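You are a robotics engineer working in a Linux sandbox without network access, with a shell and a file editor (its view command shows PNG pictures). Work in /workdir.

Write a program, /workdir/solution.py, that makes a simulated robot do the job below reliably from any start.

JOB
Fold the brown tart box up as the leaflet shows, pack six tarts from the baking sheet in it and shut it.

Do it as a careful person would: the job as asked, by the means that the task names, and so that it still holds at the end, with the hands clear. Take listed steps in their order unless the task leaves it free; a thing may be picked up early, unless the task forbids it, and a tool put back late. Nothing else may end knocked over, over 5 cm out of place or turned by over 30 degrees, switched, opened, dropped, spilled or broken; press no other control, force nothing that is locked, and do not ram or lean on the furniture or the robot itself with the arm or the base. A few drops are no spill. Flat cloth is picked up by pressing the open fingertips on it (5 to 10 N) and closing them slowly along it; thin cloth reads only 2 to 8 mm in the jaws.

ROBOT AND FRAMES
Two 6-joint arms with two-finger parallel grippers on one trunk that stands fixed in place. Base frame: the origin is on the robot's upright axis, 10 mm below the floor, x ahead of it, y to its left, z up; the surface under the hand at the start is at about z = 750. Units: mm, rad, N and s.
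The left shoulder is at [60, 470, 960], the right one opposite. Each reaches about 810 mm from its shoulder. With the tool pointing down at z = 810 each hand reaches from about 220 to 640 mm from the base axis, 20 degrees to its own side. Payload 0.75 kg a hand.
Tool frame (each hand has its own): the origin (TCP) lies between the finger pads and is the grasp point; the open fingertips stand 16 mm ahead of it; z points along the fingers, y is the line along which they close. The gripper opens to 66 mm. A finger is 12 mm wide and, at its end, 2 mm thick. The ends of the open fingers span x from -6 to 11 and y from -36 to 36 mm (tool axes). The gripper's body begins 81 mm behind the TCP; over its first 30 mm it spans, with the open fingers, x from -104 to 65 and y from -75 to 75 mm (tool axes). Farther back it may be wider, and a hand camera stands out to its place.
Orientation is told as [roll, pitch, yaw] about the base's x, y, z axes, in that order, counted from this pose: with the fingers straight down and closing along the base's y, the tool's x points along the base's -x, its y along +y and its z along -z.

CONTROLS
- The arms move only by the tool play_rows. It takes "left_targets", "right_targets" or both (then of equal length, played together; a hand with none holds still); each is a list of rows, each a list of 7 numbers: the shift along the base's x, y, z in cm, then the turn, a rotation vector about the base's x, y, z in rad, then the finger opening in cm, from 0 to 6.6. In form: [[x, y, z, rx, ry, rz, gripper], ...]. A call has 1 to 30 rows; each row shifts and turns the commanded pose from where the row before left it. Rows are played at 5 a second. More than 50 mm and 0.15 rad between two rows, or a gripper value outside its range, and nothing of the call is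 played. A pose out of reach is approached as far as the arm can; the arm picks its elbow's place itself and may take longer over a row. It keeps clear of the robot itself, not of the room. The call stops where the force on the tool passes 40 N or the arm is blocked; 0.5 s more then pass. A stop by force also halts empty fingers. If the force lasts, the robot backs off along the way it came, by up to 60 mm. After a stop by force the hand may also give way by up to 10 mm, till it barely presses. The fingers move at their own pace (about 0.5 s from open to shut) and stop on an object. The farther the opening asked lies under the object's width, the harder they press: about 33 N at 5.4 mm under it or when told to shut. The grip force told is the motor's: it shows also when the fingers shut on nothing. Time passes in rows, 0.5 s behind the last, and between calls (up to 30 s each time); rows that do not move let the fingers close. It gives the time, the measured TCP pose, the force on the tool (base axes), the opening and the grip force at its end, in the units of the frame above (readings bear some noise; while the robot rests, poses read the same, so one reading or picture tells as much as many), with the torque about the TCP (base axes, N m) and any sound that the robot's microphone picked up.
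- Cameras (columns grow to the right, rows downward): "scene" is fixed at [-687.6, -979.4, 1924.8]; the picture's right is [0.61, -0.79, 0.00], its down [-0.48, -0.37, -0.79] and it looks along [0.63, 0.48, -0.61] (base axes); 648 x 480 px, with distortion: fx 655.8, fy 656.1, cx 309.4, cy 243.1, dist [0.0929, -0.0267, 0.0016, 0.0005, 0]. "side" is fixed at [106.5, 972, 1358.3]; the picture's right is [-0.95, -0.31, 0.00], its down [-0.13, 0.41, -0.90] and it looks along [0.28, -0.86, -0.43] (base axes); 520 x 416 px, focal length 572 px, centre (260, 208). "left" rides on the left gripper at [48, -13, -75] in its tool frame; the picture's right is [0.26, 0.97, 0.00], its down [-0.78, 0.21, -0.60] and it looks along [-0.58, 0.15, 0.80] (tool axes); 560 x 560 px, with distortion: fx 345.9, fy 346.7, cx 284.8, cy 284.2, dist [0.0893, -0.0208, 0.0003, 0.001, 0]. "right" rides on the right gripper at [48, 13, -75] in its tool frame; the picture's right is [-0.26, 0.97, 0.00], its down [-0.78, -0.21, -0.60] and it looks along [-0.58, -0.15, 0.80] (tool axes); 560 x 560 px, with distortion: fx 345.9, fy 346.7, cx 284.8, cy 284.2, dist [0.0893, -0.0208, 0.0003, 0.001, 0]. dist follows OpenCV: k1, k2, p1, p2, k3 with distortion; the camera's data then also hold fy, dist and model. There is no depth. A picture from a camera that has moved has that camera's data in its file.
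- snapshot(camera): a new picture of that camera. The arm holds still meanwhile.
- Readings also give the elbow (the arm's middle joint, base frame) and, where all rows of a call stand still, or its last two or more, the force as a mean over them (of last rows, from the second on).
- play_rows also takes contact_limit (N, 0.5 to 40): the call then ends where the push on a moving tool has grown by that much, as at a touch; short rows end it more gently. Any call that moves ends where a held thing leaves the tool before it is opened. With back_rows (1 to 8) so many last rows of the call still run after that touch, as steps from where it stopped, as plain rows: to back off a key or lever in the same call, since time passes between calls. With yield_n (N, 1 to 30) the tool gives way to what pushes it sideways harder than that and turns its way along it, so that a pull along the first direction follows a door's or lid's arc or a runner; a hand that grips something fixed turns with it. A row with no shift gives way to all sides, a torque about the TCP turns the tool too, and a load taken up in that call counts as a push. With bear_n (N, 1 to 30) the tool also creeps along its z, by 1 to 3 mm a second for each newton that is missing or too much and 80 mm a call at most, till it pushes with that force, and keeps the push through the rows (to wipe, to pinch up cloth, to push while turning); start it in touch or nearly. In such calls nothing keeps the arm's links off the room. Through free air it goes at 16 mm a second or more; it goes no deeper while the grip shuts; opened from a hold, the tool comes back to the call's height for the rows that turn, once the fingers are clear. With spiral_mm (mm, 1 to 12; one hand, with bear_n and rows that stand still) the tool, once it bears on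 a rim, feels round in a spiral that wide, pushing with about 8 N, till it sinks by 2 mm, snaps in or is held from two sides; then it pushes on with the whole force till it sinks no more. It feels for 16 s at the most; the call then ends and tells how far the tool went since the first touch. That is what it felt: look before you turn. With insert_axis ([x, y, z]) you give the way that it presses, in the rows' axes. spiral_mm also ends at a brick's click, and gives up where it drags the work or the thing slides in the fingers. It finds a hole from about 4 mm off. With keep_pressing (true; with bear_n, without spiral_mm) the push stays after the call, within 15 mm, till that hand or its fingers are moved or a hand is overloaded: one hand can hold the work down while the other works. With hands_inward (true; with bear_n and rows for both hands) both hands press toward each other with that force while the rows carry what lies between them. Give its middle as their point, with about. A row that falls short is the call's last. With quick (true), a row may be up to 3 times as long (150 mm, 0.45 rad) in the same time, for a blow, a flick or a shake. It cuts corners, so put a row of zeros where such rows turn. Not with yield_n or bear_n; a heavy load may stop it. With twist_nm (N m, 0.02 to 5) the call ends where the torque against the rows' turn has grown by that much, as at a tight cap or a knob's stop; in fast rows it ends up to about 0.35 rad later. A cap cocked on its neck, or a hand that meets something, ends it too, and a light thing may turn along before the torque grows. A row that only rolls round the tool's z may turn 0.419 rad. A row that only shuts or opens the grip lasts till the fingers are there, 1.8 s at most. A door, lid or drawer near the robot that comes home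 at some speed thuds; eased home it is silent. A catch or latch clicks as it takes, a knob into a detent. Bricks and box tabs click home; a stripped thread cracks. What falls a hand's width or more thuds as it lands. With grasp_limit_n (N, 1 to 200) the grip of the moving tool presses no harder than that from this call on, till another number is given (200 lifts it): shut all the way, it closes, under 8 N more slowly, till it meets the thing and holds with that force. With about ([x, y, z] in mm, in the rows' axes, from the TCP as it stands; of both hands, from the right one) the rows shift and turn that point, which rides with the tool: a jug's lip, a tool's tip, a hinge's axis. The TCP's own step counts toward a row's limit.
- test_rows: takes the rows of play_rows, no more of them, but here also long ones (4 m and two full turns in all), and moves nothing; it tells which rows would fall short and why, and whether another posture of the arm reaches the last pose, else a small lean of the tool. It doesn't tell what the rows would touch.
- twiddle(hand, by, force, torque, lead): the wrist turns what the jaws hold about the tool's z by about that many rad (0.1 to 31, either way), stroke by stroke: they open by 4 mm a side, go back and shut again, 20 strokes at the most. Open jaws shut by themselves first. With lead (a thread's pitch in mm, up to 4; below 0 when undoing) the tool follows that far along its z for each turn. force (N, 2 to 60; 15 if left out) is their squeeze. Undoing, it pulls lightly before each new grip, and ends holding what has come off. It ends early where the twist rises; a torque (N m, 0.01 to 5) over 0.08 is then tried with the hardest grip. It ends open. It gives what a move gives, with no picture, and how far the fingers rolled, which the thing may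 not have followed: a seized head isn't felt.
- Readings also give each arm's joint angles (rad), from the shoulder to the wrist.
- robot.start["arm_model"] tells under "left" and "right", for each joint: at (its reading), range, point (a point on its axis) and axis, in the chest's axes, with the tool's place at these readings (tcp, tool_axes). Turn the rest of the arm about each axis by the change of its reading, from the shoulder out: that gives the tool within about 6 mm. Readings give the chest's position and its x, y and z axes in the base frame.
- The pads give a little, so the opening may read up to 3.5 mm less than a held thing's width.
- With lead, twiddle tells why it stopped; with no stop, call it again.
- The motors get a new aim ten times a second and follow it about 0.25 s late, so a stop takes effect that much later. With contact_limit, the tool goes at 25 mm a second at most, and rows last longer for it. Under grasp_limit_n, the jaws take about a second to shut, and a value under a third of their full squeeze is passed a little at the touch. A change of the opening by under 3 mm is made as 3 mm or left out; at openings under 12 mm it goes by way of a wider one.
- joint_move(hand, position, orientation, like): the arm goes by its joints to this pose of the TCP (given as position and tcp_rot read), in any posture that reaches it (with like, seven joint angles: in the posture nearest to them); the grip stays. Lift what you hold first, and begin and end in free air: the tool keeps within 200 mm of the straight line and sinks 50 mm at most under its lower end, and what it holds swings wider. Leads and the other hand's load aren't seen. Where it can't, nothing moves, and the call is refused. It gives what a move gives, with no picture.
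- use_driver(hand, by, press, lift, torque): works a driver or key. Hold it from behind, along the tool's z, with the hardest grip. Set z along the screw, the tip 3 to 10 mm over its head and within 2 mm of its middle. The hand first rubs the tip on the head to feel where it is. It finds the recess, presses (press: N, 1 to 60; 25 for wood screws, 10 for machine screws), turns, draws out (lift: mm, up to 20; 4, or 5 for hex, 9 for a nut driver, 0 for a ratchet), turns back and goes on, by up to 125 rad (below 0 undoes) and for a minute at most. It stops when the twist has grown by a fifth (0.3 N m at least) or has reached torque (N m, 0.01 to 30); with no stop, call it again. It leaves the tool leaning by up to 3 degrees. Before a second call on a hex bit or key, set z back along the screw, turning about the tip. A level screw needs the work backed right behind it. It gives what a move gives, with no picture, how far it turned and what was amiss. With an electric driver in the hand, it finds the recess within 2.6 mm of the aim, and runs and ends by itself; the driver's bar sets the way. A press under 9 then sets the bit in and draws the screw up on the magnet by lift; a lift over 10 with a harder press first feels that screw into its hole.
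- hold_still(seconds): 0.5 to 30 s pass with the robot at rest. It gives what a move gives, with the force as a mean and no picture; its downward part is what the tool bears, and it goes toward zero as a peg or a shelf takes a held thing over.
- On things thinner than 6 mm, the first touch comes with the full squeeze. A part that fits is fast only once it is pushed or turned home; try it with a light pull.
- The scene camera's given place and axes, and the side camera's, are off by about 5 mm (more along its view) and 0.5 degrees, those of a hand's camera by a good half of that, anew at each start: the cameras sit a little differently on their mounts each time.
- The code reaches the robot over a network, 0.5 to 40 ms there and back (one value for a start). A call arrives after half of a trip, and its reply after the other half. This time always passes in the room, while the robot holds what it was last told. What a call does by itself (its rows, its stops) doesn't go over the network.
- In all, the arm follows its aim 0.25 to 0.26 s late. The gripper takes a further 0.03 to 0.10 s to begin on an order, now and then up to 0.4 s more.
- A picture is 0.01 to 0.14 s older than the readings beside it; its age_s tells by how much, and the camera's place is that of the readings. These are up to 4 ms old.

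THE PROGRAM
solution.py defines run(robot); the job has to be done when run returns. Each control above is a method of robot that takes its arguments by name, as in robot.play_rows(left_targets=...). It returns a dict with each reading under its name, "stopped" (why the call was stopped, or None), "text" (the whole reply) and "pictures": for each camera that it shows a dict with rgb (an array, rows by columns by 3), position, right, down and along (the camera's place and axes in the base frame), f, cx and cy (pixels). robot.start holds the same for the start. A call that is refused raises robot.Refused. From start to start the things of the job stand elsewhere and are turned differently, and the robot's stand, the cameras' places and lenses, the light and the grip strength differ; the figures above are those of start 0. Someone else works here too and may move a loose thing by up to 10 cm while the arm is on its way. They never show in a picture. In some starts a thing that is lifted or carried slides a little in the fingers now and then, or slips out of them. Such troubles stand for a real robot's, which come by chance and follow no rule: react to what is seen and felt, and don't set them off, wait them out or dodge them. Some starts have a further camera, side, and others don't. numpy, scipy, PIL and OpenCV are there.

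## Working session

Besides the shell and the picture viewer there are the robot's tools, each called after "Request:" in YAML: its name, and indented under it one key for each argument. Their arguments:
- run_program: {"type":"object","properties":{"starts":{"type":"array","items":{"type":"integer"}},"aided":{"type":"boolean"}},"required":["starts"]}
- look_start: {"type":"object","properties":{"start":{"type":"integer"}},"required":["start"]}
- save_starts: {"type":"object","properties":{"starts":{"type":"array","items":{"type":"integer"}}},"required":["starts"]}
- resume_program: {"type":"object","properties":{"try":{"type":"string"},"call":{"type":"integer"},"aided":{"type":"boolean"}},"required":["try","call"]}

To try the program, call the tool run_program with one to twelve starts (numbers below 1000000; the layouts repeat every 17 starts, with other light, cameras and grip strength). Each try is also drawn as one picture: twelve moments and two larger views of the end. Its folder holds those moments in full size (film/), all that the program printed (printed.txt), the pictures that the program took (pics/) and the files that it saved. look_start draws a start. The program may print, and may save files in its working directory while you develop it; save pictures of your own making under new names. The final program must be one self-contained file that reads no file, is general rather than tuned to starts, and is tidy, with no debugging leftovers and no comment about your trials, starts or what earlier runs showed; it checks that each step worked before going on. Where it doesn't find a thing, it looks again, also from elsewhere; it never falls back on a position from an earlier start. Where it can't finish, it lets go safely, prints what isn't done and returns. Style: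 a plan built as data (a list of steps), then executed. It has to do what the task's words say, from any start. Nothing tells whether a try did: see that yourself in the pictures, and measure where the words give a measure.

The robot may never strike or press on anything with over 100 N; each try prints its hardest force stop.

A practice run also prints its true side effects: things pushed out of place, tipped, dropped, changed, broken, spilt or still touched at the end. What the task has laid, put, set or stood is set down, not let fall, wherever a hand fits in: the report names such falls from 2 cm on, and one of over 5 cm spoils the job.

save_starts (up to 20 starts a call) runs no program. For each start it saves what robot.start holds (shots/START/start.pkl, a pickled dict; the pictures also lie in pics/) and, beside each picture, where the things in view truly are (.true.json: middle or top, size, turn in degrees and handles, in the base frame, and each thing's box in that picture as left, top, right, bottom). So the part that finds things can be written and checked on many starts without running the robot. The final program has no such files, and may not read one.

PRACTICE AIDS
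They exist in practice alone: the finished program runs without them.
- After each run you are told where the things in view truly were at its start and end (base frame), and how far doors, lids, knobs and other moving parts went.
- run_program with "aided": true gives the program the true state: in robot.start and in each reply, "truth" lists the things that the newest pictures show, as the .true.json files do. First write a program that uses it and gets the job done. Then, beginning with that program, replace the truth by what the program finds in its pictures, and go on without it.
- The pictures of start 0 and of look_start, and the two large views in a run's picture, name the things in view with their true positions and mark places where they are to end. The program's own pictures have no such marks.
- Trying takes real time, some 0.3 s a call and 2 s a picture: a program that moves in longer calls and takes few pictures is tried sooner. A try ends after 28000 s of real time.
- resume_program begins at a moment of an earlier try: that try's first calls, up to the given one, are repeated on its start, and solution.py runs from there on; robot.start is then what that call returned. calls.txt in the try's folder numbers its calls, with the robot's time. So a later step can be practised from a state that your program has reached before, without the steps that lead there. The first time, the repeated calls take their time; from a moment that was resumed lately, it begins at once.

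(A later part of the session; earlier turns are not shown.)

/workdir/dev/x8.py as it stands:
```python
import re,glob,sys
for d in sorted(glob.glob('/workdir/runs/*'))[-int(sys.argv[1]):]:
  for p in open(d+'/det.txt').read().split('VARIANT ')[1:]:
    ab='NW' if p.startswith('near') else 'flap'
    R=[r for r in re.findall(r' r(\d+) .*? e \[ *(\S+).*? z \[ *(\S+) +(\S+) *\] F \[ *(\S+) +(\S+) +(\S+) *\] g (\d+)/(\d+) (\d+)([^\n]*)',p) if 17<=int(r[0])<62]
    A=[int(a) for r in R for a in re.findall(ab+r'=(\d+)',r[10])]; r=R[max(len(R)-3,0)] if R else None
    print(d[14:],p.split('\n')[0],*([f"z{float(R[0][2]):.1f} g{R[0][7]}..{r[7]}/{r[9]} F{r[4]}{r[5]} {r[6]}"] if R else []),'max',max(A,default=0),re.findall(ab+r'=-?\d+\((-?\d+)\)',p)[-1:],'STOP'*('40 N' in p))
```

Request:
resume_program:
  try: "082_start28"
  call: 987
  aided: true

```text
start 28: the program ran to its end; ended at 1816 s after 187 calls; force stops 0; side effects: none; picture: runs/087_start28/film.png
truly, at the start (base frame, mm): brown tart box middle [341.0, -203.0, 746.0], turned 167.0 degrees; tart middle [506.0, 239.0, 759.0], turned 75.0 degrees; brown tart box inside top [341.0, -205.0, 748.0], turned 167.0 degrees; tart middle [477.0, 158.0, 759.0], turned 1.0 degrees; tart middle [406.0, 184.0, 759.0], turned -36.0 degrees; tart middle [435.0, 265.0, 759.0], turned 38.0 degrees; tart middle [449.0, 78.0, 759.0], turned -73.0 degrees; tart middle [377.0, 103.0, 759.0], turned -110.0 degrees; brown tart box front wall middle [366.0, -99.0, 746.0], turned to -0.0 degrees (shut 90.0, open 0.0); brown tart box wall top middle [372.0, -70.0, 746.0], turned to -0.0 degrees (shut 90.0, open 0.0); brown tart box inner wall middle [379.0, -43.0, 746.0], turned to -0.0 degrees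 (shut 90.0, open 0.0); brown tart box right front ear middle [237.0, -68.0, 746.0], turned to -0.0 degrees (shut 90.0, open 0.0); brown tart box right side middle [213.0, -173.0, 746.0], turned to 0.0 degrees (shut 90.0, open 0.0); brown tart box left front ear middle [494.0, -128.0, 746.0], turned to -0.0 degrees (shut 90.0, open 0.0); baking sheet middle [442.0, 171.0, 750.0], turned -20.0 degrees; brown tart box left side middle [470.0, -233.0, 746.0], turned to 0.0 degrees (shut 90.0, open 0.0)
truly, at the end (base frame, mm): brown tart box middle [488.0, -82.0, 746.0], turned 172.0 degrees; tart middle [506.0, 239.0, 759.0], turned 75.0 degrees; brown tart box inside top [487.0, -84.0, 748.0], turned 172.0 degrees; tart middle [477.0, 158.0, 759.0], turned 1.0 degrees; tart middle [406.0, 184.0, 759.0], turned -36.0 degrees; tart middle [435.0, 265.0, 759.0], turned 38.0 degrees; tart middle [449.0, 78.0, 759.0], turned -73.0 degrees; tart middle [377.0, 103.0, 759.0], turned -110.0 degrees; brown tart box right side middle [383.0, -67.0, 772.0], turned to 91.5 degrees (shut 90.0, open 0.0); brown tart box right back ear middle [399.0, -152.0, 771.0], turned to 81.7 degrees (shut 90.0, open 0.0); brown tart box right front ear middle [423.0, 7.0, 771.0], turned to 89.6 degrees (shut 90.0, open 0.0); brown tart box wall top middle [499.0, -4.0, 798.0], turned to 80.1 degrees (shut 90.0, open 0.0); brown tart box inner wall middle [498.0, -8.0, 773.0], turned to 99.0 degrees (shut 90.0, open 0.0); brown tart box front wall middle [499.0, -1.0, 772.0], turned to 89.5 degrees (shut 90.0, open 0.0); brown tart box back wall middle [472.0, -188.0, 746.0], turned to -0.0 degrees (shut 90.0, open 0.0); brown tart box right lid wing middle [337.0, -275.0, 746.0], turned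 to 0.1 degrees (shut 90.0, open 0.0)
truly, parts that move: brown tart box front wall turns from 90 (shut) to 0 (open) degrees: -0 at the start, -0 to 89.5 on the way, 89.5 at the end; brown tart box wall top turns from 90 (shut) to 0 (open) degrees: -0 at the start, -0 to 80.2 on the way, 80.1 at the end; brown tart box inner wall turns from 90 (shut) to 0 (open) degrees: -0 at the start, -0 to 99 on the way, 99 at the end; brown tart box right front ear turns from 90 (shut) to 0 (open) degrees: -0 at the start, -0 to 89.6 on the way, 89.6 at the end; brown tart box right side turns from 90 (shut) to 0 (open) degrees: 0 at the start, 0 to 91.5 on the way, 91.5 at the end; brown tart box left front ear turns from 90 (shut) to 0 (open) degrees: -0 at the start, -0 to 89.6 on the way, 89.6 at the end; brown tart box left side turns from 90 (shut) to 0 (open) degrees: 0 at the start, 0 to 89.8 on the way, 89.8 at the end; brown tart box left lid wing turns from 90 (shut) to 0 (open) degrees: 96.1 at the start, 95.9 to 96.1 on the way, 95.9 at the end
```

```bash
cd /workdir; python3 dev/x8.py 4
```

```text
084_start28 near wing {'sq': 26} z0.6 g57..56/15 F-11.-1. 27. max 22 ['7'] 
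084_start28 flap {'sq': 26} z0.9 g57..55/17 F-2.-11. 27. max 18 ['3'] 
085_start28 near wing {'push': 7} z0.1 g60..57/15 F-14.-1. 26. max 15 ['0'] 
085_start28 near wing {'push': 7} z0.6 g60..58/18 F-13.-1. 25. max 15 ['0'] 
085_start28 near wing {'push': 7} z1.2 g58..58/15 F-14.-1. 24. max 7 ['1'] 
085_start28 flap {'push': 7} z0.5 g62..62/16 F-0.-3. 24. max 1 ['1'] 
086_start28 near wing {'stance': 5} z0.5 g45..40/14 F-14.-1. 26. max 39 ['18'] 
086_start28 flap {'stance': 5} z0.3 g47..46/14 F-1.-10. 26. max 16 ['1'] 
087_start28 near wing {'sq': 200, 'push': 4} z1.3 g56..55/14 F-15.-2. 25. max 14 ['0'] 
087_start28 near wing {'sq': 200, 'push': 4} z1.0 g57..57/18 F-15.-2. 26. max 10 ['0'] 
087_start28 near wing {'sq': 200, 'push': 4} z0.4 g58..57/19 F-13.-2. 25. max 14 ['0'] 
087_start28 flap {'sq': 200, 'push': 4} z0.8 g57..55/13 F-4.-13. 26. max 19 ['3'] 
```

```bash
cd /workdir && ls && wc -l src/* && cat dev/mk.sh
```

```text
dbg.txt
det.txt
dev
lst.py
pics
runs
shots
solution.py
src
start0
   316 src/a_arm.py
   121 src/b_box.py
   260 src/c_see.py
    68 src/d_room.py
   173 src/e_bench.py
   416 src/f_folds.py
   191 src/g_work.py
   210 src/h_tarts.py
    50 src/i_plan.py
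    83 src/z_dev.py
  1888 total
cd /workdir; cat src/[a-z]_*.py $(for f in "$@"; do echo dev/$f; done) > solution.py
```

```bash
cd /workdir && cat src/f_folds.py
```

```text
# ---------------------------------------------------------------- how the hands fold card

TOE_IN, START_TILT, FLAT, SLIDING = 5.5, -3.0, 7.0, 60.0
OPEN, PRESS, FIRM_PRESS, SETTING_TIME = 65.5, 20.0, 24.0, 3.0
LEANING_OVER = ((-3.2, 0.55), (-2.9, 0.7), (-2.5, 0.9), (-1.6, 1), (0, 1))
FRONT, WALL, WALL_TOP, INNER_WALL, LID = 81.6, 51.1, 6.7, 47.4, 153.0
CORRECTING, TOUCHING = (-1, -1, 0), (0, 0, 1)


@dataclass
class Move:
    """What one hand does next."""
    hand: str
    poses: list                 # in the box's frame
    speed: float = 0            # mm a row; at 0 the hand finds its own way
    squeeze: float = 200
    dwell: float = 0            # seconds to wait afterwards
    gap: float = None           # only the jaws move, to this opening
    glance: dict = None         # check the box's place afterwards, with the folds as they are by then
    heed: tuple = (0, 0, 0)     # how the later poses follow what the hand is off its last one
    when: callable = None       # a condition on what the hand has felt


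@dataclass
class Felt:
    """What a hand has felt in its moves so far, in the box's frame."""
    offset: np.ndarray
    miss: np.ndarray = None
    fingertips: tuple = ()
    gap: float = 0
    clicks: int = 0


def provided(condition, *moves):
    """Moves that are done only if the condition is met when the first of them is due."""
    return [replace(move, when=condition) for move in moves]


def as_long_as(condition, groups):
    """Groups of moves; the condition is checked anew before each."""
    return [move for group in groups for move in provided(lambda felt: condition(felt), *group)]


def on_table(felt):
    """Whether the lower fingertip still stands on the table, with the other one over the card."""
    lower, upper = np.sort(np.array(felt.fingertips)[..., 2]).T
    return upper[-1] - lower[-1] > (3.2 if lower[-1] > lower.min() + 0.4 else 1.6)


def jaws(hand, gap, squeeze=200, dwell=0):
    return Move(hand, [], 40, squeeze, dwell, gap)


def by_finger(tip, R, gap, other, press=0.0):
    """The pose with one fingertip bearing at `tip`, and the other one off it in the direction `other`."""
    half = np.sign(R[:, 1] @ other) * gap / 2
    return Pose(tip + half * R[:, 1], R, gap, -press * Z, -half)


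def rising(outward, angle):
    return cos(angle) * heading(outward) + sin(angle) * Z


def chain(x, outward, *links):
    """The end of a chain of (fold, length) links that begins at the floor's front or back crease."""
    folds, lengths = zip(*links)
    return vec(x, FRONT * sin(outward), CARD / 2) + lengths @ np.array([rising(outward, a) for a in np.cumsum(folds)])


@dataclass
class Stroke:
    """One finger bears on the card inside a crease; the other takes the face's edge up and over as the hand leans in."""
    crease: tuple
    outward: float
    length: float
    start: float                # the face's fold now
    stance: float               # how far inside the crease the finger bears, if the jaws open so wide
    overhang: float = 0         # room for what stands up beyond the face's edge
    steepest: float = 45        # the hand's greatest tilt
    farthest: float = 180       # the greatest fold that the pushing finger may feel
    press: float = PRESS

    def __post_init__(self):
        self.crease, self.out, self.inside = vec(*self.crease, 0), heading(self.outward), 0
        out, self.height = np.maximum(self.edge(self.start, 0), (-self.length, 0))
        self.under = min(0.148 * self.height + 3.5, 0.5 * self.height)
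        self.outside = max(out + 5 - self.under, 9)
        self.inside = min(self.stance, OPEN - self.outside)

    def axes(self, tilt):
        return tool((self.outward + 90) % 180, tilt, self.outward)

    def foot(self, tilt):
        """The face's inner edge from the bearing fingertip: outward, and up."""
        return self.inside, -CARD / 2 - 2 * sin(max(tilt, 0))

    def edge(self, angle, tilt):
        """The face's outer edge from the bearing fingertip: across the jaws, and up along the fingers."""
        out, high = self.foot(tilt)
        out += self.length * cos(angle) + CARD / 2 * sin(angle)
        high += self.length * sin(angle) - CARD / 2 * cos(angle)
        return out * cos(tilt) + high * sin(tilt), high * cos(tilt) - out * sin(tilt)

    def gap(self, angle, tilt):
        if angle < 90 + tilt - TOE_IN:
            across, along = self.edge(angle, tilt)
            return across - along * sin(TOE_IN)
        out, high = self.foot(tilt)
        return (CARD / 2 + out * sin(angle) - high * cos(angle)) / sin(angle - tilt)

    def pose(self, tilt, gap, press=0.0, slack=0.0, leaning=1.0):
        tip = self.crease - self.inside * self.out + (CARD - 0.3 + 2 * sin(max(tilt, 0))) * Z
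        pose = by_finger(tip, self.axes(tilt), gap, self.out)
        return replace(pose, gap=gap - slack, force=-press * (Z + 0.15 * (leaning > 0) * self.out), lever=leaning * pose.lever)

    def following(self, pairs, press):
        return [self.pose(tilt, self.gap(angle, tilt), press) for angle, tilt in pairs]

    def lifting(self, goal):
        """Pairs of fold angle and tilt at which the edge stays put on the pad."""
        held, pairs = self.edge(self.start, START_TILT)[1], [(self.start, START_TILT)]
        while pairs[-1][0] < min(goal, pairs[-1][1] + SLIDING):
            angle = min(pairs[-1][0] + 6, goal)
            tilt = min(np.arange(START_TILT, 60, 0.25), key=lambda t: abs(self.edge(angle, t)[1] - held))
            if tilt > self.steepest:
                break
            pairs.append((angle, tilt))
        return pairs

    def closing(self, first, leaning, goal):
        """The pairs that follow once the edge can slide on the pad; at last the fingertip pushes the face."""
        pairs, radius = [], self.length - 19
        if first - leaning < SLIDING or first >= goal:
            return pairs
        for angle in np.linspace(first, goal, int((goal - first) / 6) + 2)[1:]:
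            upright = max(angle, 90)
            tilt = np.degrees(np.arctan2(radius * sin(upright) - CARD / 2 * (1 + cos(upright)) + 2,
                                         self.inside + radius * cos(upright)))
            tilt = leaning + min(1, (angle - first) / min(30, goal - first)) * (min(tilt, self.steepest) - leaning)
            across, along = self.edge(angle, tilt)
            if across + along * sin(TOE_IN) < 2:
                break
            pairs.append((angle, tilt))
        return pairs

    def descent(self):
        gap = self.inside + self.outside
        down = self.pose(START_TILT, gap, leaning=0)
        wide = down.moved((self.under + self.overhang - (66 - gap) / 2 * (self.start > 45)) * self.out,
                          gap=66 if self.start > 45 else gap)
        return [Move("right", [wide.up(max(75, self.height + 45))], glance={}),
                Move("right", [wide.up(max(7, self.height / 2))], 10),
                Move("right", [down.up(2), down, replace(down, force=-6 * Z)], 3, heed=TOUCHING)]

    def pinched(self, angle, tilt, slack, leaning=1.0):
        """A pose of a lift; the jaws may close by `slack`, though not till a finger slides onto the crease."""
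        room = (self.inside - 2.4) * cos(tilt) if self.inside > 4 and self.start >= FLAT else slack
        press = np.interp(tilt, (14, 28, 45), (FIRM_PRESS if self.start < 12 else self.press, self.press - 2, self.press - 4))
        slack *= np.clip((SLIDING - angle + tilt) / 25, 0, 1)
        return self.pose(tilt, self.gap(angle, tilt), press, min(room, slack), leaning)

    def pinching(self, pairs):
        """A face that lies low is pinched edgewise, lightly, so that it comes up with the leaning hand."""
        slack, squeeze = (9, 9) if self.start < 12 else (6, 7)
        self.inside, self.crease = self.inside - 2, self.crease - self.out
        gap = self.gap(self.start, START_TILT)
        bearing = [self.pose(START_TILT, gap, press, leaning=share) for press, share in ((6, 0), (6, 0), (self.press, 0.3))]
        leaning = [self.pinched(self.start, tilt, slack, share) for tilt, share in LEANING_OVER]
        return [Move("right", bearing, 4, 9), Move("right", leaning + [self.pinched(*pair, slack) for pair in pairs[1:]], 15, squeeze)]

    def picking(self, goal):
        """For a flat face the hand stands on its outer finger beside the edge, and leans over to the inner one
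        till the outer only just leaves the table. Then the jaws close, and the hand lifts bit by bit while the edge holds."""
        span = self.length + (0 if self.overhang else 3.5)
        opening = min(self.stance + span, OPEN)
        self.inside, self.crease, lean = opening - span, self.crease - min(self.overhang, 2) * self.out, OPEN / opening
        down = by_finger(self.crease + span * self.out, self.axes(-5.5 * lean), opening, -self.out, 7)
        wide, pairs, shut = down.moved(1.5 * self.overhang * self.out), self.lifting(goal), opening - 17
        leaning = [self.pose((0.5 * k - 4) * lean, opening, FIRM_PRESS, leaning=min(1, 0.45 + 0.15 * k)) for k in range(11)]
        lift = [replace(self.pinched(angle, np.interp(angle, *zip(*pairs)), 9), gap=shut)
                for angle in np.r_[7:12:2, 12:22:0.5, 22:34, 34:pairs[-1][0]:3]]
        return [Move("right", [wide.up(75)], glance={}), Move("right", [wide.up(18)], 10),
                Move("right", [wide.up(9), down.up(8)], 3, heed=CORRECTING),
                Move("right", [down.up(4), down.up(0), down], 3, heed=TOUCHING),
                *[Move("right", [self.pose(-4.5 * lean, opening, press, leaning=0.3)], 4) for press in (17, FIRM_PRESS - 2)],
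                *as_long_as(on_table, [[Move("right", [pose], 15, 11)] for pose in leaning]), jaws("right", shut, 18, 0.5),
                *as_long_as(lambda felt: felt.gap > shut + 3, [[Move("right", [pose], 15, 18)] for pose in lift]),
                *self.release(pairs)]

    def pushing(self, pairs):
        return [Move("right", [self.pose(START_TILT, self.inside + self.outside, self.press)], 4), *self.stages(pairs)]

    def gives(self, felt):
        """Whether the face may be pushed on: the hand is not forced up, and the fold has not gone too far."""
        tip = max(felt.fingertips[-1], key=lambda tip: tip[2]) - self.crease
        return felt.miss[2] < 4 and np.degrees(np.arctan2(tip[2] - CARD / 2, tip @ self.out)) < self.farthest

    def stages(self, pairs):
        """Push the face over in short moves; near the end, only for as long as it gives."""
        early = self.following([pair for pair in pairs if pair[0] <= 147], self.press)
        late = self.following(pairs[len(early):], self.press)
        return ([Move("right", early[first:first + 2], 6) for first in range(0, len(early), 2)]
                + as_long_as(self.gives, [[Move("right", [pose], 6)] for pose in late]))

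    def release(self, pairs):
        """Hold the fold till it has set, then let it spring back without dragging on it."""
        last, tilt = pairs[-1]
        back = Move("right", [self.pose(tilt, min(66, self.gap(last, tilt) + wider), 7) for wider in (3, 12)], 4, 8)
        if last > 145:
            back = Move("right", self.following([pair for pair in pairs[::-1] if 110 < pair[0] < 142][::2], 8), 4)
        tilt = max(tilt, 30)
        return [Move("right", [], 1, dwell=SETTING_TIME), back,
                Move("right", [self.pose(tilt / 2, 66, 4), self.pose(0.4 * tilt, 66).up(10), self.pose(0, 66).up(75)], 11)]

    def moves(self, goal):
        if self.start < FLAT:
            return self.picking(goal)
        moves, pairs = self.descent(), self.lifting(goal)
        rest = self.closing(*pairs[-1], goal)
        moves += self.pinching(pairs) + self.stages(rest) if self.start < 45 else self.pushing(pairs[1:] + rest)
        return moves + self.release(pairs + rest)


def fold_face(angles, name, goal, inside, farthest=180):
    """A face that falls just short after a full stroke is folded a little farther."""
    panel, start = PANELS[name], max(angles[name], 0)
    return Stroke(panel.crease, panel.outward, panel.length, start, inside, farthest=farthest + max(start - 76, 0)).moves(goal)


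def bend_inner_wall(angles):
    """Till the inner wall's crease has given, the bearing finger keeps the narrow wall top flat."""
    return fold_face(angles, "inner wall", 149, 1.5 if angles["inner wall"] < FLAT else 48)


def front_stroke(angles, x=0, **manner):
    length = WALL + CARD / 2 + WALL_TOP * cos(angles["wall top"])
    return Stroke((x, FRONT), 90, length, max(angles["front wall"], 0), 26, **manner)


def raise_front(angles):
    overhang = INNER_WALL * cos(angles["front wall"] + angles["wall top"] + angles["inner wall"])
    return front_stroke(angles, overhang=max(overhang, 0) + 7 * (angles["front wall"] < FLAT)).moves(90)


def fold_ear(angles, name):
    """One finger bears on the floor like the leg of a compass; the other sweeps the ear round."""
    hinge = vec(*PANELS[name].crease, 0)
    side, end = np.sign(hinge[:2])

    def pose(sweep, gap, press=PRESS + 1):
        toward = end * (90 + side * sweep)
        return by_finger(hinge + vec(-20 * side, -39 * end, CARD), tool(side * end * sweep, 6, toward), gap, heading(toward), press)

    path = np.array([(-65, 66), (-45, 66), (-18, 66), (0, 58), (14, 44), (30, 30), (46, 18), (62, 6)])
    down, free = pose(*path[0], 0), pose(0, 58, 5)
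    return [Move("right", [down.up(110)], glance={}), Move("right", [down.up(6)], 10), Move("right", [down, pose(*path[0])], 3),
            *[Move("right", [pose(*step) for step in np.linspace(a, b, 4)[1:]], 9) for a, b in zip(path, path[1:])],
            Move("right", [], 1, dwell=SETTING_TIME),
            Move("right", [pose(46, 20), pose(30, 33), pose(14, 47), free, free.up(6), free.up(90)], 14)]


def side_grip(name):
    return Pose(vec(*PANELS[name].crease, CARD / 2) + 22 * rising(PANELS[name].outward, 91), tool(90, 1, PANELS[name].outward), 45)


def straighten(angles, name, shift=None):
    """Hold a side upright by its faces, and with `shift` carry the box along the table by it."""
    here = side_grip(name)
    there = shift.place(here) if shift else here
    return [Move("right", [here.up(60)], glance={}), Move("right", [here.up(35), here], 8), jaws("right", 0, 20),
            Move("right", [replace(there, gap=0)], 10, 20, dwell=1), jaws("right", 45), Move("right", [there, there.up(60)], 15)]


def drag(x, y, shift):
    """Slide the flat blank with the open fingertips."""
    here = Pose(vec(x, y, CARD), tool(20), 66, -12 * Z)
    there = here.moved(shift.origin + 10 * unit(shift.origin))
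    return [Move("right", [here.up(70)], glance={}), Move("right", [here.up(3)], 12), Move("right", [here.up(0), here], 4),
            Move("right", [there], 8), Move("right", [there.up(0), there.up(70)], 12)]


def capping(x, y, z, gap, tilt=45, press=0):
    return by_finger(vec(x, y, z), tool(0, tilt, -90), gap, Y, press)


def straddling(folds, depth, tilt=0, gap=None):
    """One fingertip on the inner wall, `depth` mm from its crease; the other finger outside the front wall."""
    tip = chain(62, 90, *zip((*folds, -90), (WALL, WALL_TOP, depth, CARD / 2)))
    width = FRONT + CARD / 2 - tip[1]
    gap = gap or width + max(0, sin(tilt - TOE_IN)) * (50 - tip[2] - sin(tilt) * width / 2)
    return by_finger(tip, tool(0, tilt, 90) @ turn(Y, 10), gap, Y)


def on_wall_top(x, y, z, press):
    """The shut fingers bear on the card with their sides, which do not catch on it."""
    return Pose(vec(x, y, z), tool(-70, 54, -70), 0, -press * Z)


def tabs_out(felt):
    """Whether the inner wall is down between the jaws, though its tabs have not both clicked."""
    return felt.clicks < 2 and felt.gap < 20


def roll_over(angles):
    """The right hand stands the front wall up, the left keeps it there, the right curls the inner wall into its slots.
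    If the tabs do not click, the left hand presses the wall's top down while the right nips it again."""
    lower_side = min(SIDES, key=angles.get)
    if angles["front wall"] < 26:
        return raise_front(angles)
    if angles[lower_side] < 76:
        return straighten(angles, lower_side)
    hold, press, above = on_wall_top(-71, 52, 55, 14), on_wall_top(-54, 64, 58, 24), straddling((84, 85, 28), 36, gap=58)
    curling = [straddling(*step) for step in (((88, 90, 45), 35, 4), ((90, 92, 55), 37, 10), ((90, 95, 63), 42, 12),
                                              ((90, 88, 76), 42, 12), ((90, 80, 91), 42, 11), ((90, 70, 110), 42, 9))]
    nip, ease = jaws("right", 0, dwell=1.5), Move("right", [replace(curling[-1], gap=17)] * 3, 6)
    leave = Move("left", [hold.up(22), hold.up(47).moved(65 * Y), hold.up(92).moved(vec(-50, 165, 0))], 10)
    if angles["front wall"] > 80:
        rolling = [Move("right", [curling[-1].up(90, gap=40)], glance={}), Move("right", [curling[-1].up(0, gap=40)], 6)]
    else:
        standing = front_stroke(angles, 12, steepest=39, press=17).moves(88)[:-3]
        last = [pose for move in standing for pose in move.poses][-1]
        free = by_finger(last.p + last.lever * last.R[:, 1] - 8 * Y, last.R, 66, Y).up(5)
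        rolling = [*standing, Move("left", [hold.up(62), hold.up(27)], 12), Move("left", [hold.up(3), hold], 4),
                   Move("right", [replace(last, force=-4 * Z), free.up(-3), free], 3),
                   Move("right", [free.back(70), free.up(64).back(90)], 10),
                   Move("right", [above.up(70)], 25, glance={"front wall": 86, "inner wall": 120 - angles["wall top"]}),
                   Move("right", [above.up(5), straddling((84, 88, 38), 36, gap=41)], 6), leave,
                   *[Move("right", [pose], 4) for pose in curling]]
    return [Move("left", [hold.up(140).moved(vec(-25, 145, 0))]), *rolling, nip, ease,
            *provided(tabs_out, nip, Move("left", [press.up(40), press.up(18)], 12), Move("left", [press.up(3), press], 4, dwell=1), ease),
            *as_long_as(tabs_out, [(nip, Move("left", [replace(press, force=-force * Z)], 4), ease) for force in np.linspace(24, 30, 9)]),
            *provided(tabs_out, Move("left", [press.up(10)], 6), leave),
            Move("right", [*curling[-2::-1], above.up(5)], 6), Move("right", [above.up(15, gap=66), above.up(90, gap=66)], 12)]


def held_by_front(moves):
    hold = on_wall_top(-40, 72, 59, 17)
    return [Move("left", [hold.up(60, gap=66)], glance={}), Move("left", [hold.up(25), hold.up(3), hold], 5), *moves,
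            Move("left", [hold.up(5), hold.up(60)], 10)]


def iron_ear(angles, name):
    """Push a back ear nearly flat against its side, so that it stays clear of the back wall."""
    side = np.sign(PANELS[name].crease[0])

    def behind(fold, room=0):
        normal = vec(side * cos(fold), -sin(fold), 0)
        return Pose(vec(*PANELS[name].crease, 34) + 4.5 * Y + 28 * vec(-side * sin(fold), -cos(fold), 0)
                    + (CARD / 2 + room + np.abs(normal) @ [11, 9, 0]) * normal, tool(0, 16, 90), 0)

    start = behind(min(angles[name], 80), 8)
    return held_by_front([
        Move("right", [start.up(80)]),
        Move("right", [start.up(30), start, *map(behind, range(80, 171, 10))], 8, dwell=SETTING_TIME),
        Move("right", [*map(behind, range(160, 89, -20)), behind(85, 4), behind(85, 4).up(90)], 14)])


def on_lid(x, back, lid, along, depth=-CARD / 2):
    return chain(x, -90, (back, WALL), (lid, along), (90, depth))


def raise_back(angles):
    """Take the far wing by its faces and turn the back wall up with it."""
    def wing(fold, gap=0):
        return Pose(on_lid(PANELS["far wing"].crease[0], fold, 0, 70, 22), tool(90, fold - 40, -90), gap)

    start = max(angles["back wall"], 0)
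    first, last = wing(start, 40), wing(30, 36)
    return held_by_front([
        Move("right", [first.back(60).up(40)], glance={}), Move("right", [first.back(60), first], 10), jaws("right", 0, 12),
        Move("right", [wing(fold) for fold in np.linspace(start, 76, 8)], 8, 12, SETTING_TIME),
        Move("right", [wing(60), wing(45), wing(30)], 8, 12), jaws("right", 36),
        Move("right", [last.back(70), last.back(70).up(50)], 12)])


def shut_lid(angles):
    """The right hand pushes the lid over; the left tucks the flap in and presses the lid home."""
    def pusher(back, lid, along=125):
        steep = max(back + lid, 81)
        return Pose(on_lid(55, back, lid, LID) - (LID - along) * rising(-90, steep)
                    + (2.5 if steep < 150 else 1.5) * rising(-90, steep - 90), tool(0, 30, 90), 0)

    def tucker(ajar, flap, along=28, room=0):
        top = on_lid(-50, 90, 90 - ajar, 126)
        span = chain(-50, -90, (90, WALL), (90 - ajar, LID), (flap, along), (-90, CARD / 2 + room)) - top
        return capping(*top, np.linalg.norm(span), np.degrees(np.arctan2(-span[2], span[1])))

    def presser(ajar, gap, tilt, press=0):
        return capping(*on_lid(-50, 90, 90 - ajar, 126), gap, tilt, press)

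    back, lid, flap = angles["back wall"], angles["lid"], min(angles["flap"], 70)
    if lid < 20:
        way = ((22, 0), (35, 0), (45, 0), (55, 0), (65, 3), (78, 5), (88, 8), (89, 20), (89, 32), (89, 42), (90, 52), (90, 59))
    else:
        way = ((back - 6, lid - 5, 14), (60, 48, 14), (75, 48, 14), (91, 50, 14), (91, 56, 30), (91, 59, 70), (90, 60, 115))
    pushing = [pusher(*step) for step in way]
    stop, backing = Pose(vec(-45, 76, 56), tool(0, 45, -90), 0), Pose(vec(-50, -85, 14), tool(0, 35, 90), 0)
    behind, over, home = pushing[0].moved(-25 * Y), tucker(21, flap, room=6), presser(0, 60, 2)
    return [Move("left", [stop.up(60, gap=66)], glance={}), Move("left", [stop.up(25), stop.up(3), replace(stop, force=-12 * Z)], 6),
            Move("right", [behind.up(130)]), Move("right", [behind, pushing[0]], 10),
            *[Move("right", pushing[k:k + 4], 8) for k in range(1, len(pushing), 4)],
            Move("left", [stop.moved(vec(0, 8, 6)), stop.moved(vec(0, 90, 40), gap=66)], 12),
            Move("right", [pusher(90, 69, 110)], 6), Move("left", [], 1, glance={"back wall": 90, "lid": 69}),
            Move("left", [over.moved(vec(0, 80, 40)), over.up(25), over], 10), Move("left", [tucker(20, flap + 5)], 6),
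            Move("right", [pusher(90, 69, 110).up(20)], 6),
            Move("right", [replace(backing, p=vec(40, -100, 100)), backing.moved(-12 * Y), backing], 10),
            Move("left", [tucker(21, 75), tucker(22, 90), tucker(22, 103), tucker(20, 120)], 4),
            Move("left", [tucker(11, 120, 24)], 4),
            *[Move("left", [tucker(22, more - 12), tucker(22, more), tucker(20, more), tucker(11, more, 24)], 4,
                   when=lambda felt: felt.miss[2] > 6) for more in (132, 144, 156)],
            Move("left", [presser(10, 34, 25), presser(10, 38, 8), presser(8, 50, 2)], 4),
            Move("left", [presser(4, 60, 2), home, presser(-1, 60, 2, 3)], 4, dwell=SETTING_TIME),
            Move("right", [backing.moved(-15 * Y), backing.moved(vec(0, -60, 120), gap=66)], 12),
            Move("left", [home.up(8), home.moved(vec(0, 60, 100))], 8)]
```

```bash
cd /workdir && cat src/g_work.py src/i_plan.py
```

```text
# ---------------------------------------------------------------- working on the box

ROOMY, TIGHT = 25.0, -4.0


class Folder(Bench):
    """Keeps track of the box, puts it where the hands can work on it, and does the moves."""

    doubted, empty, locked = False, True, ()

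    def vantage_points(self, arm, creases):
        """The two poses from which the camera tells most about the box's place and about these creases."""
        columns = [0, 1, 5] + [6 + CREASES.index(name) for name in creases]
        corners = self.box.corners()
        target = np.mean([corners[name].mean(0) for name in ("floor", *creases)], 0)
        options = []
        for x, y, yaw in itertools.product((-130, 0, 130), (-150, 0, 150), (-45, 0, 45, 90, 135)):
            pose = aimed(vec(target[0] + x, target[1] + y, self.room.level + 230), target, yaw)
            if self.comfortable(arm, pose):
                edges = self.foreseen(arm, pose)
                slope = edges.slope[:, columns] * edges.trust[:, None]
                options.append((slope.T @ slope + 0.2 * np.eye(len(columns)), pose))
        pairs = sorted(itertools.combinations(options, 2), key=lambda pair: np.linalg.inv(pair[0][0] + pair[1][0]).diagonal()
                       @ np.r_[10, 10, 50, np.ones(len(creases))])
        return [pose for _, pose in pairs[0]] if pairs else self.overviews(arm)

    def look(self, outcome):
        """Measure where the box is and how it is folded; search the table for it if it is not where it was."""
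        self.park(self.left)
        for needed in (0.76, 0.68, 0.58, 0.48):
            views = list(self.views_from(self.right, self.vantage_points(self.right, outcome)))
            box = measure_box(self.box, views, outcome, self.locked)
            good, total = agreement(box, views)
            self.report(box, views, outcome)  # DEV
            if good > max(needed * total, 40):
                self.box = box
                return
            views += self.views_from(self.right, self.overviews(self.right)[:3])
            places = [measure_box(place, views, outcome, self.locked)
                      for view in views for place in likely_places(self.box, view, count=2)
                      if np.linalg.norm(place.origin - self.box.origin) < 250 and abs(place.yaw - self.box.yaw) < 110]
            found = max(places, key=lambda place: merit(place, views), default=self.box)
            self.box = replace(found, angles=self.box.angles) if merit(found, views) > 0 else self.box
        raise Failed("the box is not to be seen")

    def glance(self, arm, folds):
        """Whether the hand's camera still shows the box near where it is thought to be; take up the shift."""
        view, expected = self.picture(arm), self.box.folded(folds)
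        box = fit_box(expected, [view], dict.fromkeys(expected.bent(self.locked), 3), 12, 2)
        for shift, swing in ((0, 0), (10, 0), (-10, 0), (8, 6), (-8, -6)):
            start = Box(expected.origin + shift * heading(expected.yaw + 90), expected.yaw + swing, expected.angles)
            other = fit_box(start, [view], dict.fromkeys(expected.bent(self.locked), 5), 30, 10)
            box = other if merit(other, [view]) > max(merit(box, [view]), 5) + 15 else box
        good, total = agreement(box, [view], tolerance=2.5)
        dbg('  glance', self.box.local(box.origin)[:2], round(box.yaw - self.box.yaw, 1), f'{good:.0f}/{total:.0f}', self.off(box))  # DEV
        if good > max(0.5 * total, 30):
            self.box = replace(box, angles=self.box.angles)
        return good > 0.3 * total - 3

    def footing(self, box, outline):
        """How far the box may shift before it meets another thing or hangs over the table's edge."""
        R = turn(Z, box.yaw)
        points, bearing = box.origin + outline @ R.T, box.origin + BEARING_POINTS @ R.T
        return min(self.room.clearance(points) - 5, self.room.at(self.room.from_edge, bearing).min(),
                   box.origin[0] - ROBOT_FRONT - 70)

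    def margin(self, moves, box, hopeless=-1000):
        """By how many mm the moves stay within the arms' easy reach and clear of the room, with the box there."""
        least, postures = ROOMY, {}
        for move in moves:
            arm = self.arms[move.hand]
            for pose in map(box.place, move.poses[:-1][::3] + move.poses[-1:]):
                before = postures[arm] if move.speed else USUAL_POSTURE
                try:
                    postures[arm] = q = arm.solve(pose, before)
                except Unreachable:
                    return -1000
                least = min(least, arm.ease(q), self.clearance(arm, q, pose.gap))
                if move.speed and (q[4] * before[4] < 0 or np.abs(q - before).max() > 2.5):
                    return -1000
                if pose.force[2] < -10:
                    least = min(least, self.room.at(self.room.from_edge, pose.fingertips()).min() - 3,
                                (np.hypot(*(pose.p - arm.shoulder)[:2]) - 265) / 2)
                if least <= hopeless:
                    return least
        return least

    def ways_to(self, place):
        """The ways in which the box can be brought to the place: by a side that stands, or by sliding it."""
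        angles, shift = self.box.angles, Box(self.box.local(place.origin), place.yaw - self.box.yaw)
        return ([straighten(angles, name, shift) for name in SIDES if angles[name] > 65]
                + [drag(*spot, shift) for spot in ((0, -60), (60, 0), (-60, 0)) if not shift.yaw and self.empty])

    def better_place(self, moves, outline, present):
        """The moves that bring the box to the best place for these moves, if that is better than where it is."""
        best, best_place, best_way = present + 3, self.box, None
        passable = min(self.footing(self.box, outline), 0) - 1
        xs, ys, yaws = range(240, 501, 20), range(-420, 61, 30), range(-30, 31, 10)
        for _ in range(2):
            yaws = [self.box.yaw, *yaws] if max(self.box.angles[name] for name in SIDES) > 65 else [self.box.yaw]
            places = [Box(vec(x, y, self.room.level), yaw) for x, y, yaw in itertools.product(xs, ys, yaws)]
            for cost, place in sorted(((self.bother(place), place) for place in places), key=lambda pair: pair[0]):
                score = self.footing(place, outline) - cost
                if score > best and (score := min(score, self.margin(moves, place, best + cost) - cost)) > best:
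                    between = [Box(self.box.origin + t * (place.origin - self.box.origin),
                                   self.box.yaw + t * (place.yaw - self.box.yaw)) for t in np.arange(0.1, 1, 0.2)]
                    room, way = max(((self.margin(way, self.box), way) for way in self.ways_to(place)), key=lambda pair: pair[0])
                    if room > TIGHT and min(self.footing(box, outline) for box in between) > passable:
                        best, best_place, best_way = score, place, way
            xs, ys, yaws = vec(*best_place.origin[:2], best_place.yaw)[:, None] + np.outer((8, 12, 4), (-1, 0, 1))
        dbg('  place', round(present), '->', round(best), best_place.origin[:2], round(best_place.yaw), bool(best_way)); self.aimed_at = best_place  # DEV
        return best_place, best_way

    def bother(self, place):
        return 0.1 * abs(place.yaw) + 0.01 * np.linalg.norm(place.origin - self.box.origin)

    def prepare(self, recipe, creases=()):
        """Bring the box where the recipe's moves can be done, and give these moves."""
        for left in (3, 2, 1, 0):
            moves, outline = recipe(self.box.angles), Box(np.zeros(3), 0, self.box.angles).cloud()
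            room = self.margin(moves, self.box)
            present = min(room, self.footing(self.box, outline))
            if present >= (8 if left == 3 else 2) or not left:
                break
            place, way = self.better_place(moves, outline, present - self.bother(self.box))
            if not way:
                break
            self.perform(way)
            self.box = replace(place, angles=self.box.angles)
            self.look({name: self.box.angles[name] for name in creases})
        if room < TIGHT:
            raise Failed("there is no room for the hands")
        return moves

    def do(self, move, felt):
        arm, poses = self.arms[move.hand], [self.box.place(pose.moved(felt.offset)) for pose in move.poses]
        if move.gap is not None:
            poses = [replace(arm.goal, gap=move.gap)] * 2
        if not move.speed:
            self.travel(arm, *poses)
        elif poses:
            self.glide(arm, *poses, speed=move.speed, grasp_limit_n=move.squeeze)
        felt.miss, felt.gap = self.box.local(arm.tips().p) - self.box.local(arm.goal.p), arm.gap
        felt.offset = felt.offset + move.heed * felt.miss
        felt.fingertips += (self.box.local(arm.tips().fingertips()) - felt.offset * Z,)
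        self.show(arm, move, felt)  # DEV
        if move.speed and np.linalg.norm(felt.miss) > 22 or felt.offset[2] > 8:
            raise Stopped("the hand is held up")
        if move.dwell:
            self.wait(move.dwell)
        if move.glance is not None and not self.glance(arm, move.glance) and not self.doubted:
            self.doubted = True
            raise Stopped("the box has moved")

    def perform(self, moves, aside=0.0):
        """Do the moves; back off if the box is not where it was seen, or if a hand is stopped or held up."""
        self.clicks, called_for, felt = 0, {None: True}, {hand: Felt(aside * (X + Y)) for hand in HANDS}
        try:
            self.park(self.other(self.arms[moves[0].hand]))
            for move in moves:
                self.number = [m is move for m in moves].index(True)  # DEV
                if move.when not in called_for:
                    called_for[move.when] = move.when(replace(felt[move.hand], clicks=self.clicks))
                if called_for[move.when]:
                    self.do(move, felt[move.hand])
            self.doubted = False
        except (Stopped, Unreachable) as why:
            dbg('  !! back off:', repr(why))  # DEV
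            self.back_off()

    def lock(self, folds):
        """Take these folds as fixed from now on."""
        self.box, self.locked = self.box.folded(folds), tuple(folds)

    def fold(self, recipe, outcome, counted, wanted, enough, tries, clicks):
        """Repeat the recipe till the counted creases together are folded as far as is wanted and have clicked,
        or at last are folded far enough. While they stay flat, each try is aimed a little differently."""
        def folded():
            return sum(self.box.angles[name] for name in counted)

        heard = 0
        for attempt in range(tries + 3):
            if folded() >= wanted and heard >= clicks or attempt >= tries and folded() >= enough:
                return
            self.perform(self.prepare(recipe, outcome), (0, 0, 2.5, -2.5)[attempt % 4] * (folded() < FLAT))
            heard = self.clicks + heard * (folded() >= wanted)
            self.look(outcome)
        if folded() < enough:
            raise Failed("the fold does not hold")


# ---------------------------------------------------------------- the plan

@dataclass
class Step:
    name: str
    action: callable
    details: tuple = ()


def folding(name, outcome, recipe, *details, wanted, enough, tries, counted=None, clicks=0):
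    """A step that repeats a recipe till the creases, together, stay folded by so many degrees."""
    return Step(name, Folder.fold,
                (lambda angles: recipe(angles, *details), outcome, counted or outcome, wanted, enough, tries, clicks))


PLAN = [
    Step("find the flat box", Bench.survey),
    *[folding(f"fold the {side} up", {side: 85}, fold_face, side, 174, 57, 145, wanted=82, enough=78, tries=14) for side in SIDES],
    *[folding(f"fold the {ear} in", {ear: 85}, fold_ear, ear, wanted=74, enough=66, tries=2) for ear in EARS],
    folding("bend the inner wall up", {"inner wall": 80}, bend_inner_wall, wanted=75, enough=71, tries=12),
    folding("fold the front wall up", {"front wall": 45}, raise_front, wanted=32, enough=28, tries=3),
    *[folding(f"set the {side} upright", {side: 88}, straighten, side, wanted=89, enough=70, tries=1) for side in SIDES[::-1]],
    folding("roll the inner wall over the ears", {"front wall": 90, "wall top": 80, "inner wall": 100}, roll_over,
            wanted=82, enough=82, tries=6, counted=("front wall",), clicks=2),
    Step("take the tray as locked", Folder.lock, (LOCKED_TRAY,)),
    *[folding(f"fold the {wing} up", {wing: 96}, fold_face, wing, 168, 48, wanted=88, enough=82, tries=10) for wing in WINGS],
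    folding("fold the flap up", {"flap": 55}, fold_face, "flap", 100, 26, wanted=48, enough=42, tries=7),
    *[folding(f"press the {ear} in", {ear: 95}, iron_ear, ear, wanted=88, enough=82, tries=2) for ear in EARS[2:]],
    folding("fold the back wall up", {"back wall": 32}, raise_back, wanted=18, enough=14, tries=2),
    Step("pack six tarts", Packer.pack),
    folding("shut the lid", {"back wall": 90, "lid": 90, "flap": 88}, shut_lid, wanted=174, enough=174, tries=3,
            counted=("back wall", "lid")),
]


def run(robot):
    worker = Packer(robot)
    troubles = (Failed, Stopped, Unreachable, robot.Refused)
    for number, step in enumerate(PLAN):
        try:
            step.action(worker, *step.details)
        except troubles as why:
            print(f"Could not {step.name}: {why}. Not done:", "; ".join(each.name for each in PLAN[number:]))
            break
    else:
        print("The box is folded up, holds six tarts and is shut.")
    with contextlib.suppress(*troubles):
        worker.back_off()
```

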